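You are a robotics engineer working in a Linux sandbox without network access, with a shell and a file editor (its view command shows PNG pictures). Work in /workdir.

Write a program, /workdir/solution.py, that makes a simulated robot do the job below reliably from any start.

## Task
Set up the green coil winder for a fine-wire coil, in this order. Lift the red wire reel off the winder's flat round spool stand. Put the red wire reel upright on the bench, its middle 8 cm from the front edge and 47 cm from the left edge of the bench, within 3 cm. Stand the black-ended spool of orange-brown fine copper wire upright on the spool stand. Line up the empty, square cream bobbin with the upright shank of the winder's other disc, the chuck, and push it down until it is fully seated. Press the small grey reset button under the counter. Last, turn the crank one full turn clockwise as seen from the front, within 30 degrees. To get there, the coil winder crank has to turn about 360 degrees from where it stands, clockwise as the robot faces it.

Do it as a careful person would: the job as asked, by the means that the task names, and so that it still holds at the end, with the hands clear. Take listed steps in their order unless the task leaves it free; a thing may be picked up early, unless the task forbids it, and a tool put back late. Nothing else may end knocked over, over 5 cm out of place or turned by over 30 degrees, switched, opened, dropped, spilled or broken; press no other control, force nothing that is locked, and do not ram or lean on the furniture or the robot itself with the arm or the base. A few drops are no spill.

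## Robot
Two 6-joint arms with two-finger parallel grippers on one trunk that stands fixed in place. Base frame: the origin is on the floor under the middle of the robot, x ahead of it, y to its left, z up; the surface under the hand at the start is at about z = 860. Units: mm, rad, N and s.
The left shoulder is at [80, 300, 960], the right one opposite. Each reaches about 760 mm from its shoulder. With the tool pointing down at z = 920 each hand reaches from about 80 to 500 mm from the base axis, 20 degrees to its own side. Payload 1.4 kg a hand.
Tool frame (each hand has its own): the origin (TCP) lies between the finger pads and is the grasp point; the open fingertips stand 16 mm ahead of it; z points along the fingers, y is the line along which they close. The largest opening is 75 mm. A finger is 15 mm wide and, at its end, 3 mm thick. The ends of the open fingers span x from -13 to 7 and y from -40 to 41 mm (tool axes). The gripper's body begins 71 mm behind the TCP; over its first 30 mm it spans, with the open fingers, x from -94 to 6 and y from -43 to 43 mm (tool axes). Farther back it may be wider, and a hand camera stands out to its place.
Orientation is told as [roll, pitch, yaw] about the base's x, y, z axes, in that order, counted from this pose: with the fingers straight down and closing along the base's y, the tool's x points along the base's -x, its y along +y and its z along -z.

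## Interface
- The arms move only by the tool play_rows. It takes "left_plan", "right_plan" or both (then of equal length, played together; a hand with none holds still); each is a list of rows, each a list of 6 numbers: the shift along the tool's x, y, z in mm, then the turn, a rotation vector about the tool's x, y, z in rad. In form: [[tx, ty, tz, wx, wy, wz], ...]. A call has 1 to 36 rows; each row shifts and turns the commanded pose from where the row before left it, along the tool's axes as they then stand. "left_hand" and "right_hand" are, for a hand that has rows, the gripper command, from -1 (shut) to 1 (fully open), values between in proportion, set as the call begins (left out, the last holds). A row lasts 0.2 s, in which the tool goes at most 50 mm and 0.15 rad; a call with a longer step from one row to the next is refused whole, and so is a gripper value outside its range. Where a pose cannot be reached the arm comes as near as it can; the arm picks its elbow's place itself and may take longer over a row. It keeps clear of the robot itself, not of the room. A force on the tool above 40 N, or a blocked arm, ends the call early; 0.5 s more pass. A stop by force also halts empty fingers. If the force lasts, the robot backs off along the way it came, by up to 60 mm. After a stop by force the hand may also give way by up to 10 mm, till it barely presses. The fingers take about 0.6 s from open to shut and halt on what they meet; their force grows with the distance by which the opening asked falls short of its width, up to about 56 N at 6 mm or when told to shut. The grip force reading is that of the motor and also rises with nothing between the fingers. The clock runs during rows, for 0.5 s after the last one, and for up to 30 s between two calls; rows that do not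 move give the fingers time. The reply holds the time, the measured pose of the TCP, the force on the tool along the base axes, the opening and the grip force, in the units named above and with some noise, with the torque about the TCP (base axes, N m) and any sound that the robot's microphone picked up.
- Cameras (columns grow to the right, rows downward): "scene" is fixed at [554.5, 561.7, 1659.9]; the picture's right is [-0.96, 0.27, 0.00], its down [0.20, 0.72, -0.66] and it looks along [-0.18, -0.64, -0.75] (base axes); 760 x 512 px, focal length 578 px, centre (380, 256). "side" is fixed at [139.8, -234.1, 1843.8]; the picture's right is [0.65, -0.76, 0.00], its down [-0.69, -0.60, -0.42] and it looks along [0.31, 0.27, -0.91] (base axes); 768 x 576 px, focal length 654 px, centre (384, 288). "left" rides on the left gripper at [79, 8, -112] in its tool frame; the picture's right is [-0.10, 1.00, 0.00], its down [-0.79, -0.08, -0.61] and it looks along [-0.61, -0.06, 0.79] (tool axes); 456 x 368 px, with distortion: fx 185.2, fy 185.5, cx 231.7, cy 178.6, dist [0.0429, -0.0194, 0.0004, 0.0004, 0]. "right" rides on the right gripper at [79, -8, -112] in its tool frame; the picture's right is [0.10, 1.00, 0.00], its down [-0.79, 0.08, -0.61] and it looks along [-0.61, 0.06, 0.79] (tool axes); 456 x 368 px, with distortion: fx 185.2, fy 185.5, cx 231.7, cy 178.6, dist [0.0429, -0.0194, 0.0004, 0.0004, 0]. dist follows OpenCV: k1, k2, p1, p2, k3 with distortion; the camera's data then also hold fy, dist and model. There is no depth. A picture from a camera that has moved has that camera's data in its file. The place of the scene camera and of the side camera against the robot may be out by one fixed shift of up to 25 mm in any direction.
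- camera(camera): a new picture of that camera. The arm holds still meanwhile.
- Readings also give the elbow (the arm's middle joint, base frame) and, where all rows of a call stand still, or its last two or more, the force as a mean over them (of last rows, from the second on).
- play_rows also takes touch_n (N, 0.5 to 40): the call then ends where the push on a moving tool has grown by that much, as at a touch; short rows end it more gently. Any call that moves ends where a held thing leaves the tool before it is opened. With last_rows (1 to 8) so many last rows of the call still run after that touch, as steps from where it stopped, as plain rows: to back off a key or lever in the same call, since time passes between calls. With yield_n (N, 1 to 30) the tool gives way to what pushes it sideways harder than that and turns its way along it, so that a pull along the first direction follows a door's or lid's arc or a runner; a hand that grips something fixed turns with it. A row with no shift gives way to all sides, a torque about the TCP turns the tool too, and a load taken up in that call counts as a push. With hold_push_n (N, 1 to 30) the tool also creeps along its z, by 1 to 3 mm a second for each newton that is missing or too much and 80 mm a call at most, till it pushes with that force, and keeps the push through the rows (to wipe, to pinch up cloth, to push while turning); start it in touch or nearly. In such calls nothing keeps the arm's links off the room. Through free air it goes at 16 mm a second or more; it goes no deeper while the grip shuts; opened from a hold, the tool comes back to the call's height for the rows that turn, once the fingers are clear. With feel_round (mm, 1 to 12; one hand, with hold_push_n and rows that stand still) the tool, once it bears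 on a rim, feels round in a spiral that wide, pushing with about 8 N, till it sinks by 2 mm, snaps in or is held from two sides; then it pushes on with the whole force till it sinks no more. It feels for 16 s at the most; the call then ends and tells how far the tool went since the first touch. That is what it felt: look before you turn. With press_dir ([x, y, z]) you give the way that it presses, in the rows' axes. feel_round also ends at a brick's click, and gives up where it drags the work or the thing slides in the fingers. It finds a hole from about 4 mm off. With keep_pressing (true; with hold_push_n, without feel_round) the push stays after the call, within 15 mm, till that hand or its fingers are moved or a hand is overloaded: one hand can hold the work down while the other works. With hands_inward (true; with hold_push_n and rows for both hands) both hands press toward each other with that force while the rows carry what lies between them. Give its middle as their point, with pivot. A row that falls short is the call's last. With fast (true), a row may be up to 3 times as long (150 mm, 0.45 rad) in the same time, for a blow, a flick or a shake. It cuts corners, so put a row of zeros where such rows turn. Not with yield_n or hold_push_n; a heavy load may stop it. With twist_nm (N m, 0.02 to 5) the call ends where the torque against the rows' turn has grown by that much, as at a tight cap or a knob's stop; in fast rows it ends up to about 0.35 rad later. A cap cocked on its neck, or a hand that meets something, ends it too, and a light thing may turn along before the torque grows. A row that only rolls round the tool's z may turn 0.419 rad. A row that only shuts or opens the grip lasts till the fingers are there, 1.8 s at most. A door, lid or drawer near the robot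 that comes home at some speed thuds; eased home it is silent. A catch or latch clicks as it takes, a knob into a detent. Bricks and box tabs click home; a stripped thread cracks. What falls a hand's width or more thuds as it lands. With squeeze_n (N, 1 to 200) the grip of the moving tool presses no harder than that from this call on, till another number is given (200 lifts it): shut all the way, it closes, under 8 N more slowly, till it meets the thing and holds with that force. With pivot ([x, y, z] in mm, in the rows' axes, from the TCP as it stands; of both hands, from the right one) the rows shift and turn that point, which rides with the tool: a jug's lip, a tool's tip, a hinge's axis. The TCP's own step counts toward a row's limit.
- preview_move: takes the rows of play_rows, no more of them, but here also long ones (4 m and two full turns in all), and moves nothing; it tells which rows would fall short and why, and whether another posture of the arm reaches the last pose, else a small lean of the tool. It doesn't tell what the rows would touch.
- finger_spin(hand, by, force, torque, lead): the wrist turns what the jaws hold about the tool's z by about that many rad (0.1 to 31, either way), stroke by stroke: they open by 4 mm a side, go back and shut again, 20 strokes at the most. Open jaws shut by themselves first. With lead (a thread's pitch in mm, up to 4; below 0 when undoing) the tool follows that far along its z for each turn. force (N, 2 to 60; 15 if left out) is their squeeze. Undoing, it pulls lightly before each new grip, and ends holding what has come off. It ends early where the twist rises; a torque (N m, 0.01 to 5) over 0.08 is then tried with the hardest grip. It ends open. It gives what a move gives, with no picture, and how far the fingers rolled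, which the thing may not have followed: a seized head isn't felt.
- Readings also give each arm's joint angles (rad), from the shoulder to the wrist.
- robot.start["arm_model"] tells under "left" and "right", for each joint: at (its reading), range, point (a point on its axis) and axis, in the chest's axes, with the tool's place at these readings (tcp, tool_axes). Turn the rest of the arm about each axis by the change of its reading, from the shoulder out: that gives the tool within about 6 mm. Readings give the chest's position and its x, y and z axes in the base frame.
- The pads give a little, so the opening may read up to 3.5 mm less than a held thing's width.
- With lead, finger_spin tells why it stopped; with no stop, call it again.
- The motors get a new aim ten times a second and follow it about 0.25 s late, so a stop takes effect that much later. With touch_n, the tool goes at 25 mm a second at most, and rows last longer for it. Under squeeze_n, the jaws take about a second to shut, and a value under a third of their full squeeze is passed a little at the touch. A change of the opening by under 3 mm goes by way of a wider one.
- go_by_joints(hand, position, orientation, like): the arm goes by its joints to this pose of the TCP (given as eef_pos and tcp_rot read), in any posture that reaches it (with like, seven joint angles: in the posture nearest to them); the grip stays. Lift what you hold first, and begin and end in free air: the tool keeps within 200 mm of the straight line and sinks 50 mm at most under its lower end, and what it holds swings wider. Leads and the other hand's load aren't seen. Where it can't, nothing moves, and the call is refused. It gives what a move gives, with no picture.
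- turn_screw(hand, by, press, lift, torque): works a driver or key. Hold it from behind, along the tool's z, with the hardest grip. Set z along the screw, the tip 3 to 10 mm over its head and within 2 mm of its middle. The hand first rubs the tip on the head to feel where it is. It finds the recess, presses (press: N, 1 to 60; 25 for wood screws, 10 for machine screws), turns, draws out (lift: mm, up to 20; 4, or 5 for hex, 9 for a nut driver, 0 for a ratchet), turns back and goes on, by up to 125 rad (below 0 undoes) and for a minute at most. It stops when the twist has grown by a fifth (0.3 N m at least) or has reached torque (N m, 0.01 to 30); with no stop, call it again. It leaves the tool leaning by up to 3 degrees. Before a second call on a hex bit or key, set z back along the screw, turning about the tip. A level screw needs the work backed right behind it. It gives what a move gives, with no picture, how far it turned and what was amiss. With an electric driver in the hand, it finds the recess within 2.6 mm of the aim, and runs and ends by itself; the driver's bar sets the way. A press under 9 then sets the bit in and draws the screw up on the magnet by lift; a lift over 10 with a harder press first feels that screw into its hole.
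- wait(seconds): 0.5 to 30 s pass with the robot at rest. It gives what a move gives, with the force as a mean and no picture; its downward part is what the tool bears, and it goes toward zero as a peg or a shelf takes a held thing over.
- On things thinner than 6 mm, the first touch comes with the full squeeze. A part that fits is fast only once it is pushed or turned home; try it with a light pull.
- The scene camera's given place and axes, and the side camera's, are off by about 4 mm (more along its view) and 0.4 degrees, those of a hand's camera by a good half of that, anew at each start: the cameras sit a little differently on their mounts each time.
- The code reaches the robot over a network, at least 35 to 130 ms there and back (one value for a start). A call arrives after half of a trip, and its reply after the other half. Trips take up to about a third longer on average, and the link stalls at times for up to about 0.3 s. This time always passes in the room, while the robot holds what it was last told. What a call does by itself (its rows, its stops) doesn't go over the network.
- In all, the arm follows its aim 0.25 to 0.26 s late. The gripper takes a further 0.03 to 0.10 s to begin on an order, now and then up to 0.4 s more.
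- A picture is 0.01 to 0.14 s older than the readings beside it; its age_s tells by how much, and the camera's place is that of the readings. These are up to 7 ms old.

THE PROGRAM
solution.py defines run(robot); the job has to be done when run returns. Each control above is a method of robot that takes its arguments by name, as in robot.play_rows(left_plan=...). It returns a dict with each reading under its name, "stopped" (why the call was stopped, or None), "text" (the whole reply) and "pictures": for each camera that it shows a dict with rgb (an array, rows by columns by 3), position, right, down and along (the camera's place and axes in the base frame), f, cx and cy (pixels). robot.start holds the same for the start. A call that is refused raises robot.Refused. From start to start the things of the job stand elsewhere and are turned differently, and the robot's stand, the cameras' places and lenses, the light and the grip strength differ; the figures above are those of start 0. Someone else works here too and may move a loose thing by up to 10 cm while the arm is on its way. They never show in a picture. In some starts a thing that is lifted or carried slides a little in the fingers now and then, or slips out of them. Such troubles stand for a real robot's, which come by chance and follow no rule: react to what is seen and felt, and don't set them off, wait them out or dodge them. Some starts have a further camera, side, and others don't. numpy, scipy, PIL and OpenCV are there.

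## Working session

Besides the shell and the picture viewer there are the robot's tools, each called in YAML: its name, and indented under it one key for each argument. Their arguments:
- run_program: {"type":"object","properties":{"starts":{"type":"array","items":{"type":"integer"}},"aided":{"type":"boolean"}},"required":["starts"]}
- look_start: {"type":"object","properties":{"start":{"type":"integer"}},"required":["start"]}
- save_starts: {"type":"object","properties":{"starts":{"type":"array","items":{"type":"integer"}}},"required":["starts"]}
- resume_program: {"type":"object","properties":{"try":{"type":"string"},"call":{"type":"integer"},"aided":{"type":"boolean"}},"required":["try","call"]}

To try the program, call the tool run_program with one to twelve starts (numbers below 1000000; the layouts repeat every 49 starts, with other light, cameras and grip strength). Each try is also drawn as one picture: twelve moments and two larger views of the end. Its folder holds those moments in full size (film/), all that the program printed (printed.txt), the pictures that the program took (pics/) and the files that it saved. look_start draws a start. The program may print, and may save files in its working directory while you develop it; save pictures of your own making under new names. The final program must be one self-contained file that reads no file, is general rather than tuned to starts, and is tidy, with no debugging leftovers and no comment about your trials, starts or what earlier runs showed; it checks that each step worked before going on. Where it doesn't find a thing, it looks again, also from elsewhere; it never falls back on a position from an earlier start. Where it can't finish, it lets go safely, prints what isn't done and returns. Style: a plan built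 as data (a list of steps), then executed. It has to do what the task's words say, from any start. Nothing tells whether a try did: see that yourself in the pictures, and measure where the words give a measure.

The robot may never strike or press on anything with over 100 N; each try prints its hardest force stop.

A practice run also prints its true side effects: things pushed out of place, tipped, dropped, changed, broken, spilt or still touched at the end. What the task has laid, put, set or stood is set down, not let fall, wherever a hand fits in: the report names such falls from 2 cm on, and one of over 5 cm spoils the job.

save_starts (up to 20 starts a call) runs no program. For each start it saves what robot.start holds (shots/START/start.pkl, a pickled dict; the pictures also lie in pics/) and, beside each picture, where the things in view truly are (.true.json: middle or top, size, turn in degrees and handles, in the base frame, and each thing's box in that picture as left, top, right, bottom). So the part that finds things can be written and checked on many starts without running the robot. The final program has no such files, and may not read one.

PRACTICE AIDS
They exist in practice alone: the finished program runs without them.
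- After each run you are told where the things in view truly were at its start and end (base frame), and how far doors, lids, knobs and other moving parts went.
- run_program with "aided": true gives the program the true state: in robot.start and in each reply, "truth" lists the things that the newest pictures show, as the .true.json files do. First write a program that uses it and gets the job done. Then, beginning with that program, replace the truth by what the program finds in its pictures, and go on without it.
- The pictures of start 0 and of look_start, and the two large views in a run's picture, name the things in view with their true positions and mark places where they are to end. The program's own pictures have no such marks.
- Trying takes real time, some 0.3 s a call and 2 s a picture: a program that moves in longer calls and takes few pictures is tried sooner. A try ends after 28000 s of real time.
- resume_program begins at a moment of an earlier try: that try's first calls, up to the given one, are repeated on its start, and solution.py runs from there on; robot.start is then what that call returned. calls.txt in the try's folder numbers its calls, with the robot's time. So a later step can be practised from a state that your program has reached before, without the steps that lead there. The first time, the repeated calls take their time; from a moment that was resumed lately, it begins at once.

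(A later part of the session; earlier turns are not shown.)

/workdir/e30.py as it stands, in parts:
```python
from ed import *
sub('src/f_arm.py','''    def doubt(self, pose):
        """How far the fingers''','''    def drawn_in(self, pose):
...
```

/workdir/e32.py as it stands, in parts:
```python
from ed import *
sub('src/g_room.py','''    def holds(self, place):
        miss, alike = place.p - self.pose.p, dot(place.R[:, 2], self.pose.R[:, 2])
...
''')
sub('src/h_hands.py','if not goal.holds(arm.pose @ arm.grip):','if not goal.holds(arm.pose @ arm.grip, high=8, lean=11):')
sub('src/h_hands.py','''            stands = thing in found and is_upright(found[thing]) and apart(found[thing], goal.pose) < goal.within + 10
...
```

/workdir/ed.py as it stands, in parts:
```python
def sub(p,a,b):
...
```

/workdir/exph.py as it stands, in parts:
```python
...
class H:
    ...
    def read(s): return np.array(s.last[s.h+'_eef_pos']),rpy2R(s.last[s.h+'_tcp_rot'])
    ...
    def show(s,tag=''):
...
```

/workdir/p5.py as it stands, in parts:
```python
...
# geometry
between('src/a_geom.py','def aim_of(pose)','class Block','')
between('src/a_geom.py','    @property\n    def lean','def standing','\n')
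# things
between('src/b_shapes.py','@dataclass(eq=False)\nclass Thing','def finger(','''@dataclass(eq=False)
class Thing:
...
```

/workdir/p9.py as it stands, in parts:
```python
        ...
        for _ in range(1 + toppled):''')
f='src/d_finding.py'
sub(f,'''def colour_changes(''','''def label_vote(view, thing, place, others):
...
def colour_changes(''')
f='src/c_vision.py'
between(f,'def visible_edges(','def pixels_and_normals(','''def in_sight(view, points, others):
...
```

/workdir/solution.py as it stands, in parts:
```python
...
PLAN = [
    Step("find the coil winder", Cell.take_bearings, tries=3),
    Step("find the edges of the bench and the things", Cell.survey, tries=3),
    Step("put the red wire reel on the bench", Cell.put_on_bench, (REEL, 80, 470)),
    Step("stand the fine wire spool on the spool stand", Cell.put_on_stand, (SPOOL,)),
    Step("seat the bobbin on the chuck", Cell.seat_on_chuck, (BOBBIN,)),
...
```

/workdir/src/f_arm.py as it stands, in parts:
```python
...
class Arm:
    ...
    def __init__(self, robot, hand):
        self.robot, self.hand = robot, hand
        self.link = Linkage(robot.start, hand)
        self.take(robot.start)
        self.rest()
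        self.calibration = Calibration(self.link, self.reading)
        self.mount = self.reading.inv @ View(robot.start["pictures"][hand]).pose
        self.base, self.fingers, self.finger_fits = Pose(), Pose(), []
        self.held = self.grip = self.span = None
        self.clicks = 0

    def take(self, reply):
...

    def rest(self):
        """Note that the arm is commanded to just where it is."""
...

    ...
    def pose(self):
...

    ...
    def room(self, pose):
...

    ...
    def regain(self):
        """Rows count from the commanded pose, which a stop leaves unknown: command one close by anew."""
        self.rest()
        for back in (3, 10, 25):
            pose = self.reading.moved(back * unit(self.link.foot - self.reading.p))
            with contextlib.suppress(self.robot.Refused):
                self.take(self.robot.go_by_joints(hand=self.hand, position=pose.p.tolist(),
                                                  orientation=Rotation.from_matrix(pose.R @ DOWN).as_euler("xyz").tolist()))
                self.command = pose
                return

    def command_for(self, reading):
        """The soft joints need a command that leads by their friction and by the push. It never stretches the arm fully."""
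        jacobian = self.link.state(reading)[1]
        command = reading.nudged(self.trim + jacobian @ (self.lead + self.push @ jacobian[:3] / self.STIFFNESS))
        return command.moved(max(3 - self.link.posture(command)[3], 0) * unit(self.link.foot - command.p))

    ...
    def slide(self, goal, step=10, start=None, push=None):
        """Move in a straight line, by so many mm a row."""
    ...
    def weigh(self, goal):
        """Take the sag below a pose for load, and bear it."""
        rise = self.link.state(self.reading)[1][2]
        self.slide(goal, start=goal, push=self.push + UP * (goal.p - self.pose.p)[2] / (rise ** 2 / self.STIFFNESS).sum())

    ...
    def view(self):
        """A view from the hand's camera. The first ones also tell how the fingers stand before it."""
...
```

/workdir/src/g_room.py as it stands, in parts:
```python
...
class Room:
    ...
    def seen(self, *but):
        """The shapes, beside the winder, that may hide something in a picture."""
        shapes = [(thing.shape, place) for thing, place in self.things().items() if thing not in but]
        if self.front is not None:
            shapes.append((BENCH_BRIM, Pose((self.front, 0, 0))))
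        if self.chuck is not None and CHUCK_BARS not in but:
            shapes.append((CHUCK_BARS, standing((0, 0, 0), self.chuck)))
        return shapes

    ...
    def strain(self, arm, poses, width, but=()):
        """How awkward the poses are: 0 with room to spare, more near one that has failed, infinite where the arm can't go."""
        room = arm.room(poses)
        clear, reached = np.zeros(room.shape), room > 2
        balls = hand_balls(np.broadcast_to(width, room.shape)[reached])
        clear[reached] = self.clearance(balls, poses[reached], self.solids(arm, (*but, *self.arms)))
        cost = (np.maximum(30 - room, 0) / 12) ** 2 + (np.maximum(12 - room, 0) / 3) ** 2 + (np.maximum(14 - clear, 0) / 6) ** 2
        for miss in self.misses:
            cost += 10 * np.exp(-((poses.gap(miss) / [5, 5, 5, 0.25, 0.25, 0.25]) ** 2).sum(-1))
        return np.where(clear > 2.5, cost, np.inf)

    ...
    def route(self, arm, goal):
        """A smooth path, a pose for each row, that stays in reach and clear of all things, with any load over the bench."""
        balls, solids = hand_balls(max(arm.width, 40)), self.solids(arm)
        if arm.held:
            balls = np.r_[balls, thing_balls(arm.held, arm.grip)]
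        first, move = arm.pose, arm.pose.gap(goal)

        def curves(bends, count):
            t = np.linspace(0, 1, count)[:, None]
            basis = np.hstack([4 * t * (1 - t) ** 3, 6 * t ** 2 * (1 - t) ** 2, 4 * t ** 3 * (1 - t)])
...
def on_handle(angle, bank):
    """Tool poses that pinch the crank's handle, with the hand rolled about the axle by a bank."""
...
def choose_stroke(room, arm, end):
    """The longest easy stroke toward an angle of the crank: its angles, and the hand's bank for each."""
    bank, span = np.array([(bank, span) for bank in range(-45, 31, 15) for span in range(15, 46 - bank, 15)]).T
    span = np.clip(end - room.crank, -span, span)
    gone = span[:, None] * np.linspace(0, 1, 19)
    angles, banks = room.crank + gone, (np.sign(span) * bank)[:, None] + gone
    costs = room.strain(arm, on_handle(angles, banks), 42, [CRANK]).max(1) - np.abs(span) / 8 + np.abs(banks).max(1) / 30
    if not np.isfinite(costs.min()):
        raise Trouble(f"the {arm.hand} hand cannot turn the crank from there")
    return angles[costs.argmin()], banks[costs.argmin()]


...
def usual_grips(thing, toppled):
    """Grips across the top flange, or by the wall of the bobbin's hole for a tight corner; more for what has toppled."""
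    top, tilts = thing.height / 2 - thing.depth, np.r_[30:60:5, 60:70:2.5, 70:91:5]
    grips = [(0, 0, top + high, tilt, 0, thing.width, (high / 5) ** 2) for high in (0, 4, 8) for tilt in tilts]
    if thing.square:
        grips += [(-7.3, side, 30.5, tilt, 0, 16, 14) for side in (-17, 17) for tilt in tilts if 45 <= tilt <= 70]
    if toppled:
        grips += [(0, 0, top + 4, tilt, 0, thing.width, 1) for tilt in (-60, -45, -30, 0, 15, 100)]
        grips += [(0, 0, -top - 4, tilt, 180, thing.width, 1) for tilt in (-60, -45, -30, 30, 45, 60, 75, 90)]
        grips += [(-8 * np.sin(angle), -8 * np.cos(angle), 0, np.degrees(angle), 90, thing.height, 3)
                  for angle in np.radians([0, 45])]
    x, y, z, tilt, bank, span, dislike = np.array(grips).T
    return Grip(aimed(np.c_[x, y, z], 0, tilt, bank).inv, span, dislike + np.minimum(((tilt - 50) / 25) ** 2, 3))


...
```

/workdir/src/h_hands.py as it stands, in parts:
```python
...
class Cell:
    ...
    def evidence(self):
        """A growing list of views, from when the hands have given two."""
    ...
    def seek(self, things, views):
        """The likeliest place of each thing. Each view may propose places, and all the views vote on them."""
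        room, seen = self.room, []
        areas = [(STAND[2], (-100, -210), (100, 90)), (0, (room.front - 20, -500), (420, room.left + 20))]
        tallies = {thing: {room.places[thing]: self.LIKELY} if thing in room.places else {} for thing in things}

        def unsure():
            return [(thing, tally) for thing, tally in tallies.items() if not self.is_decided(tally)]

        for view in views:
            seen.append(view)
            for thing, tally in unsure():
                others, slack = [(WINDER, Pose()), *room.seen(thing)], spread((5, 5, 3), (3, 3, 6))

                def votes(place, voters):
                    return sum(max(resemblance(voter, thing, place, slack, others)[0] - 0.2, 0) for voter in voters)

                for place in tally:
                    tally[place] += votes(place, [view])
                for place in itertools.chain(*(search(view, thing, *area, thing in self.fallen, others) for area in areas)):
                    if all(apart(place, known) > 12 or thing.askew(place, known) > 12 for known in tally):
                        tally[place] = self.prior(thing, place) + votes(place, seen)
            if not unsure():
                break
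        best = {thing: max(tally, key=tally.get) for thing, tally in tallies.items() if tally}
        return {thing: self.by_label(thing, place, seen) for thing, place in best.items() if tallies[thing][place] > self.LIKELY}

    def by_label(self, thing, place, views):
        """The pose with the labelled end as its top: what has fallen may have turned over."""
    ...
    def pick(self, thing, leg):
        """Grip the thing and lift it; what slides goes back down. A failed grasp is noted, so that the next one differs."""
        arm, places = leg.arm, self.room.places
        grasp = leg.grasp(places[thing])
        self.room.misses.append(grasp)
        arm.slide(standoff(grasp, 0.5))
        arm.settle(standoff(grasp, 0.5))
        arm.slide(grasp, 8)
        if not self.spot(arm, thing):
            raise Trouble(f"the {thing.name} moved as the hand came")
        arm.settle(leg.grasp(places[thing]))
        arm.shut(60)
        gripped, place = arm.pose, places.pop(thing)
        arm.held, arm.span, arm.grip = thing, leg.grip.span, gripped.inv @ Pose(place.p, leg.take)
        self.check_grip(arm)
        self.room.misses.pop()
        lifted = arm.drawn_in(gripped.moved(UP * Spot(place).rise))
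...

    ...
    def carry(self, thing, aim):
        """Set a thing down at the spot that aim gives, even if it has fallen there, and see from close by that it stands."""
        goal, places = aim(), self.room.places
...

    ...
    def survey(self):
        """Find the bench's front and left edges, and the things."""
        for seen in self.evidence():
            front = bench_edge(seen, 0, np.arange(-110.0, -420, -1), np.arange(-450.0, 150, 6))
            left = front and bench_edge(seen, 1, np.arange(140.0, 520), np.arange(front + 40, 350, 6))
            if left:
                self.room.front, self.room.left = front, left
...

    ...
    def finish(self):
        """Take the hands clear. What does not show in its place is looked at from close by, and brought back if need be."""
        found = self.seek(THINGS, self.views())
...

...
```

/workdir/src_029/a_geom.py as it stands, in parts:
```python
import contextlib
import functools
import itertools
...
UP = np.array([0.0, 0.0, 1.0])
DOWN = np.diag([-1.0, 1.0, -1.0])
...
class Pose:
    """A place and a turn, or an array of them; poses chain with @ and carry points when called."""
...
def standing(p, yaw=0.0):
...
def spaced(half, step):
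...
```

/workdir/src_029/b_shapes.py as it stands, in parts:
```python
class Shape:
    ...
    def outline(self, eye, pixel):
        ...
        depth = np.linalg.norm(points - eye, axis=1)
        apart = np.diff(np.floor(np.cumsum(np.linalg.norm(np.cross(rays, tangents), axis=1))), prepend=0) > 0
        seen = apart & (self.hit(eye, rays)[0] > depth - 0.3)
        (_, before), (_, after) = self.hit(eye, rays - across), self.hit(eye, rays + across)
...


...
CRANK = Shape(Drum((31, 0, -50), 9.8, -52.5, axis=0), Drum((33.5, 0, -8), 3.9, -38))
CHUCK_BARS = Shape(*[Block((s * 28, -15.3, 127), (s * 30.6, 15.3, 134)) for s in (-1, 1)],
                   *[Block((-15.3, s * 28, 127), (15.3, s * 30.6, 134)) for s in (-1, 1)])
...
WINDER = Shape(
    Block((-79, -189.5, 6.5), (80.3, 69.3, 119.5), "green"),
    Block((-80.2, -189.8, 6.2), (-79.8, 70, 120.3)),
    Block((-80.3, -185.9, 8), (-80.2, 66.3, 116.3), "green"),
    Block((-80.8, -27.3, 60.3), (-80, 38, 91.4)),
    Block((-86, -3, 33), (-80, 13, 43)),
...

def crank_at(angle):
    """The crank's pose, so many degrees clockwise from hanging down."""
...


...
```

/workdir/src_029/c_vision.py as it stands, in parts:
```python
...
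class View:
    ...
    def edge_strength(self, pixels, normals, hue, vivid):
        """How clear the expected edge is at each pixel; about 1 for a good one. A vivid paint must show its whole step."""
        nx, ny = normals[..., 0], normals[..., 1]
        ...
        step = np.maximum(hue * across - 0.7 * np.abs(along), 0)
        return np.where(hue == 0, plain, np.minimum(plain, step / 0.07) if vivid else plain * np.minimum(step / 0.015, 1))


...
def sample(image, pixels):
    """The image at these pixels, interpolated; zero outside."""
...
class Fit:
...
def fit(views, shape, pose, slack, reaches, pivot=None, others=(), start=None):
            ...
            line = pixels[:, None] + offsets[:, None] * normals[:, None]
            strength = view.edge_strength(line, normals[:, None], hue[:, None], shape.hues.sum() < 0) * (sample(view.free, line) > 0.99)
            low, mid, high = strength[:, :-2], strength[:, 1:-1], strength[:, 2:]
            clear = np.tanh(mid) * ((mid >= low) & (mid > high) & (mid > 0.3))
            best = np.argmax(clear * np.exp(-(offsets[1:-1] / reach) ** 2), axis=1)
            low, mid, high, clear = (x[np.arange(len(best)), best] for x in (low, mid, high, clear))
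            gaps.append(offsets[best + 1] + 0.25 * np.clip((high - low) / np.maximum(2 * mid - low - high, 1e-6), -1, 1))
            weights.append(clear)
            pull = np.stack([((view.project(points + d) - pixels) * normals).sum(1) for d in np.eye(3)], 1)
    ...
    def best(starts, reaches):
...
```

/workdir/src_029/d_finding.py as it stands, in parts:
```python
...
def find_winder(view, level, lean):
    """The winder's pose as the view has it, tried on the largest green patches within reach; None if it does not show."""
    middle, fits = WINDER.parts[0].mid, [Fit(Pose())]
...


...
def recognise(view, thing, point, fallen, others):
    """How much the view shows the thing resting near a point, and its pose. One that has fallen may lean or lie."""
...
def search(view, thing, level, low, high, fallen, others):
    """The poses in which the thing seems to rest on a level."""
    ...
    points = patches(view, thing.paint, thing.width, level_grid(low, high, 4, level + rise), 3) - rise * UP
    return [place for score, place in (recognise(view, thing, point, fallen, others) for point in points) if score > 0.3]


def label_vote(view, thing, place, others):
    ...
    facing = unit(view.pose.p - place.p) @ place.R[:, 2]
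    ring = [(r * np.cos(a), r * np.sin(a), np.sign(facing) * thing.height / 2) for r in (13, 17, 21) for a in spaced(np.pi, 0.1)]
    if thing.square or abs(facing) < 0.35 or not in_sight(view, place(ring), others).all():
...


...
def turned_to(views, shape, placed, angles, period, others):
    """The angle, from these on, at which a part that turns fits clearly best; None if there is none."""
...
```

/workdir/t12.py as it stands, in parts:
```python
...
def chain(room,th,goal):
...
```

```bash
cd /workdir && cat > e33.py <<'E'
from ed import *
sub('src/a_geom.py','import contextlib\n','''"""Set up the coil winder: reel off the stand, spool on it, bobbin on the chuck, reset, one turn of the crank.

The job is the list PLAN at the end. Things are found by fitting their known shapes to the edges in the
pictures. All places are reckoned from the winder, and each arm learns its own error by looking at it.
Lengths are in mm, forces in N, and single angles in degrees.
"""

import contextlib
''')
sub('src/a_geom.py','''        apart = np.diff(''','''        distinct = np.diff(''')
sub('src/a_geom.py','seen = apart & (','seen = distinct & (')
V='src/c_vision.py'
sub(V,'''        """How clear the expected edge is at each pixel; about 1 for a good one. A vivid paint must show its whole step."""''',
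      '''        """How clear the expected edge is at each pixel, about 1 if good. A vivid paint must show its whole step."""''')
sub(V,'''        return np.where(hue == 0, plain, np.minimum(plain, step / 0.07) if vivid else plain * np.minimum(step / 0.015, 1))''',
      '''        painted = np.minimum(plain, step / 0.07) if vivid else plain * np.minimum(step / 0.015, 1)
        return np.where(hue == 0, plain, painted)''')
sub(V,'''            strength = view.edge_strength(line, normals[:, None], hue[:, None], shape.hues.sum() < 0) * (sample(view.free, line) > 0.99)
''','''            strength = view.edge_strength(line, normals[:, None], hue[:, None], shape.hues.sum() < 0)
            strength = strength * (sample(view.free, line) > 0.99)
''')
sub(V,'''            gaps.append(offsets[best + 1] + 0.25 * np.clip((high - low) / np.maximum(2 * mid - low - high, 1e-6), -1, 1))
''','''            peak = np.clip((high - low) / np.maximum(2 * mid - low - high, 1e-6), -1, 1)
            gaps.append(offsets[best + 1] + 0.25 * peak)
''')
D='src/d_finding.py'
sub(D,'''    """The winder's pose as the view has it, tried on the largest green patches within reach; None if it does not show."""''',
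      '''    """The winder's pose as the view has it, tried on the largest green patches nearby; None if it does not show."""''')
sub(D,'''    return [place for score, place in (recognise(view, thing, point, fallen, others) for point in points) if score > 0.3]''',
      '''    found = (recognise(view, thing, point, fallen, others) for point in points)
    return [place for score, place in found if score > 0.3]''')
sub(D,'''    ring = [(r * np.cos(a), r * np.sin(a), np.sign(facing) * thing.height / 2) for r in (13, 17, 21) for a in spaced(np.pi, 0.1)]''',
      '''    end = np.sign(facing) * thing.height / 2
    ring = [(r * np.cos(a), r * np.sin(a), end) for r in (13, 17, 21) for a in spaced(np.pi, 0.1)]''')
A='src/f_arm.py'
sub(A,'''                self.take(self.robot.go_by_joints(hand=self.hand, position=pose.p.tolist(),
                                                  orientation=Rotation.from_matrix(pose.R @ DOWN).as_euler("xyz").tolist()))''',
      '''                self.take(self.robot.go_by_joints(hand=self.hand, position=pose.p.tolist(), orientation=angles))''')
sub(A,'''        self.rest()
        for back in (3, 10, 25):''','''        self.rest()
        angles = Rotation.from_matrix(self.reading.R @ DOWN).as_euler("xyz").tolist()
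        for back in (3, 10, 25):''')
sub(A,'''"""The soft joints need a command that leads by their friction and by the push. It never stretches the arm fully."""''',
      '''"""A command that leads the soft joints by their friction and the push, and never stretches the arm fully."""''')
sub(A,'''        self.slide(goal, start=goal, push=self.push + UP * (goal.p - self.pose.p)[2] / (rise ** 2 / self.STIFFNESS).sum())''',
      '''        load = (goal.p - self.pose.p)[2] / (rise ** 2 / self.STIFFNESS).sum()
        self.slide(goal, start=goal, push=self.push + UP * load)''')
R='src/g_room.py'
sub(R,'''"""How awkward the poses are: 0 with room to spare, more near one that has failed, infinite where the arm can't go."""''',
      '''"""How awkward the poses are: 0 with room to spare, more near one that has failed, infinite if impossible."""''')
sub(R,'''        cost = (np.maximum(30 - room, 0) / 12) ** 2 + (np.maximum(12 - room, 0) / 3) ** 2 + (np.maximum(14 - clear, 0) / 6) ** 2
''','''        cost = (np.maximum(30 - room, 0) / 12) ** 2 + (np.maximum(12 - room, 0) / 3) ** 2
        cost += (np.maximum(14 - clear, 0) / 6) ** 2
''')
sub(R,'''"""A smooth path, a pose for each row, that stays in reach and clear of all things, with any load over the bench."""''',
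      '''"""A smooth path, a pose a row, that stays in reach and clear of all things, with any load over the bench."""''')
sub(R,'''    costs = room.strain(arm, on_handle(angles, banks), 42, [CRANK]).max(1) - np.abs(span) / 8 + np.abs(banks).max(1) / 30
''','''    costs = room.strain(arm, on_handle(angles, banks), 42, [CRANK]).max(1)
    costs += np.abs(banks).max(1) / 30 - np.abs(span) / 8
''')
sub(R,'''"""Grips across the top flange, or by the wall of the bobbin's hole for a tight corner; more for what has toppled."""''',
      '''"""Grips across the top flange, or by the wall of the bobbin's hole in a tight corner; more if it has toppled."""''')
H='src/h_hands.py'
sub(H,'''                for place in itertools.chain(*(search(view, thing, *area, thing in self.fallen, others) for area in areas)):
''','''                proposals = [search(view, thing, *area, thing in self.fallen, others) for area in areas]
                for place in itertools.chain(*proposals):
''')
sub(H,'''        best = {thing: max(tally, key=tally.get) for thing, tally in tallies.items() if tally}
        return {thing: self.by_label(thing, place, seen) for thing, place in best.items() if tallies[thing][place] > self.LIKELY}''',
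'''        return {thing: self.by_label(thing, max(tally, key=tally.get), seen)
                for thing, tally in tallies.items() if max(tally.values(), default=0) > self.LIKELY}''')
sub(H,'''"""Grip the thing and lift it; what slides goes back down. A failed grasp is noted, so that the next one differs."""''',
      '''"""Grip the thing and lift it; what slides goes back down. A failed grasp is noted, so that the next differs."""''')
sub(H,'''"""Set a thing down at the spot that aim gives, even if it has fallen there, and see from close by that it stands."""''',
      '''"""Set a thing down at the spot that aim gives, even if it has fallen there, and see that it stands."""''')
sub(H,'''        for seen in self.evidence():
            others = [(WINDER, Pose()), *self.room.seen(CHUCK_BARS)]
            angle = turned_to(seen, CHUCK_BARS, lambda yaw: standing((0, 0, 0), yaw), np.arange(-42, 45, 7.0), 90, others)
''','''        for seen in self.evidence():
            others = [(WINDER, Pose()), *self.room.seen(CHUCK_BARS)]
            angle = turned_to(seen, CHUCK_BARS, chuck_at, np.arange(-42, 45, 7.0), 90, others)
''')
sub(R,'shapes.append((CHUCK_BARS, standing((0, 0, 0), self.chuck)))','shapes.append((CHUCK_BARS, chuck_at(self.chuck)))')
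sub('src/b_shapes.py','''def crank_at(angle):''','''def chuck_at(angle):
    """The chuck's pose, turned by so many degrees."""
    return standing((0, 0, 0), angle)


def crank_at(angle):''')
sub(H,'''"""Take the hands clear. What does not show in its place is looked at from close by, and brought back if need be."""''',
      '''"""Take the hands clear. What does not show in its place gets a close look, and is brought back if need be."""''')
E
python e33.py; python build.py; awk 'length>120 {print FILENAME": "FNR": "length}' src/*.py; grep -n -i -E "#|start [0-9]|trial|run [0-9]" solution.py | cut -c1-130; grep -n -E "open\(|pickle|truth" solution.py; cp -r src src_033
```

```text
1702 lines
src/c_vision.py: 66: 123
src/c_vision.py: 72: 122
src/c_vision.py: 143: 136
src/c_vision.py: 148: 121
src/d_finding.py: 20: 122
src/d_finding.py: 75: 121
src/d_finding.py: 81: 129
src/f_arm.py: 86: 124
src/f_arm.py: 91: 124
src/f_arm.py: 138: 122
src/g_room.py: 73: 126
src/g_room.py: 78: 128
src/g_room.py: 92: 124
src/g_room.py: 141: 121
src/g_room.py: 203: 121
src/h_hands.py: 119: 124
src/h_hands.py: 125: 129
src/h_hands.py: 203: 124
src/h_hands.py: 266: 125
src/h_hands.py: 327: 122
src/h_hands.py: 420: 124
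26:# ---------------------------------------------------------------- geometry
216:# ---------------------------------------------------------------- the things
217:# The winder's frame has its origin on the bench under the chuck, x away from
218:# the robot and z up. A loose thing's origin is its middle, and its z its axis.
316:# ---------------------------------------------------------------- pictures
525:# ---------------------------------------------------------------- finding things
649:# ---------------------------------------------------------------- the arms
935:# ---------------------------------------------------------------- keeping clear
1217:# ---------------------------------------------------------------- looking and handling
1235:    # ---- moving about
1269:    # ---- finding
1382:    # ---- carrying
1496:    # ---- the steps
1642:    # ---- after trouble
1659:# ---------------------------------------------------------------- the plan
Traceback (most recent call last):
  File "/workdir/e33.py", line 11, in <module>
    sub('src/a_geom.py','''        apart = np.diff(''','''        distinct = np.diff(''')
    ~~~^^^^^^^^^^^^^^^^^^^^^^^^^^^^^^^^^^^^^^^^^^^^^^^^^^^^^^^^^^^^^^^^^^^^^^^^^^^^^^^^^^
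  File "/workdir/ed.py", line 2, in sub
    p='/workdir/'+p;s=open(p).read();assert s.count(a)==1,(p,a,s.count(a));open(p,'w').write(s.replace(a,b))
                                            ^^^^^^^^^^^^^
AssertionError: ('/workdir/src/a_geom.py', '        apart = np.diff(', 0)
```

```bash
cd /workdir && grep -l "apart = np.diff" src/*.py && python - <<'E'
s=open('e33.py').read()
i=s.index("sub('src/a_geom.py','import contextlib");j=s.index("sub('src/a_geom.py','''        apart")
s=s[:i]+s[j:]
s=s.replace("sub('src/a_geom.py'","sub('src/b_shapes.py'")
open('e33.py','w').write(s)
E
python e33.py; python build.py; awk 'length>120 {print FILENAME": "FNR": "length}' src/*.py; rm -rf src_033; cp -r src src_033; head -12 solution.py; python - <<'E'
import importlib.util
sp=importlib.util.spec_from_file_location('s','/workdir/solution.py');m=importlib.util.module_from_spec(sp)
import sys;sys.modules['s']=m;sp.loader.exec_module(m);print([s.what for s in m.PLAN])
E
```

```text
src/b_shapes.py
1716 lines
"""Set up the coil winder: reel off the stand, spool on it, bobbin on the chuck, reset, one turn of the crank.

The job is the list PLAN at the end. Things are found by fitting their known shapes to the edges in the
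pictures. All places are reckoned from the winder, and each arm learns its own error by looking at it.
Lengths are in mm, forces in N, and single angles in degrees.
"""

import contextlib
import functools
import itertools
from dataclasses import dataclass, field
from typing import Callable
['find the coil winder', 'find the edges of the bench and the things', 'put the red wire reel on the bench', 'stand the fine wire spool on the spool stand', 'seat the bobbin on the chuck', 'press the reset button', 'turn the crank one full turn clockwise', 'take the hands clear and see that all still holds']
```

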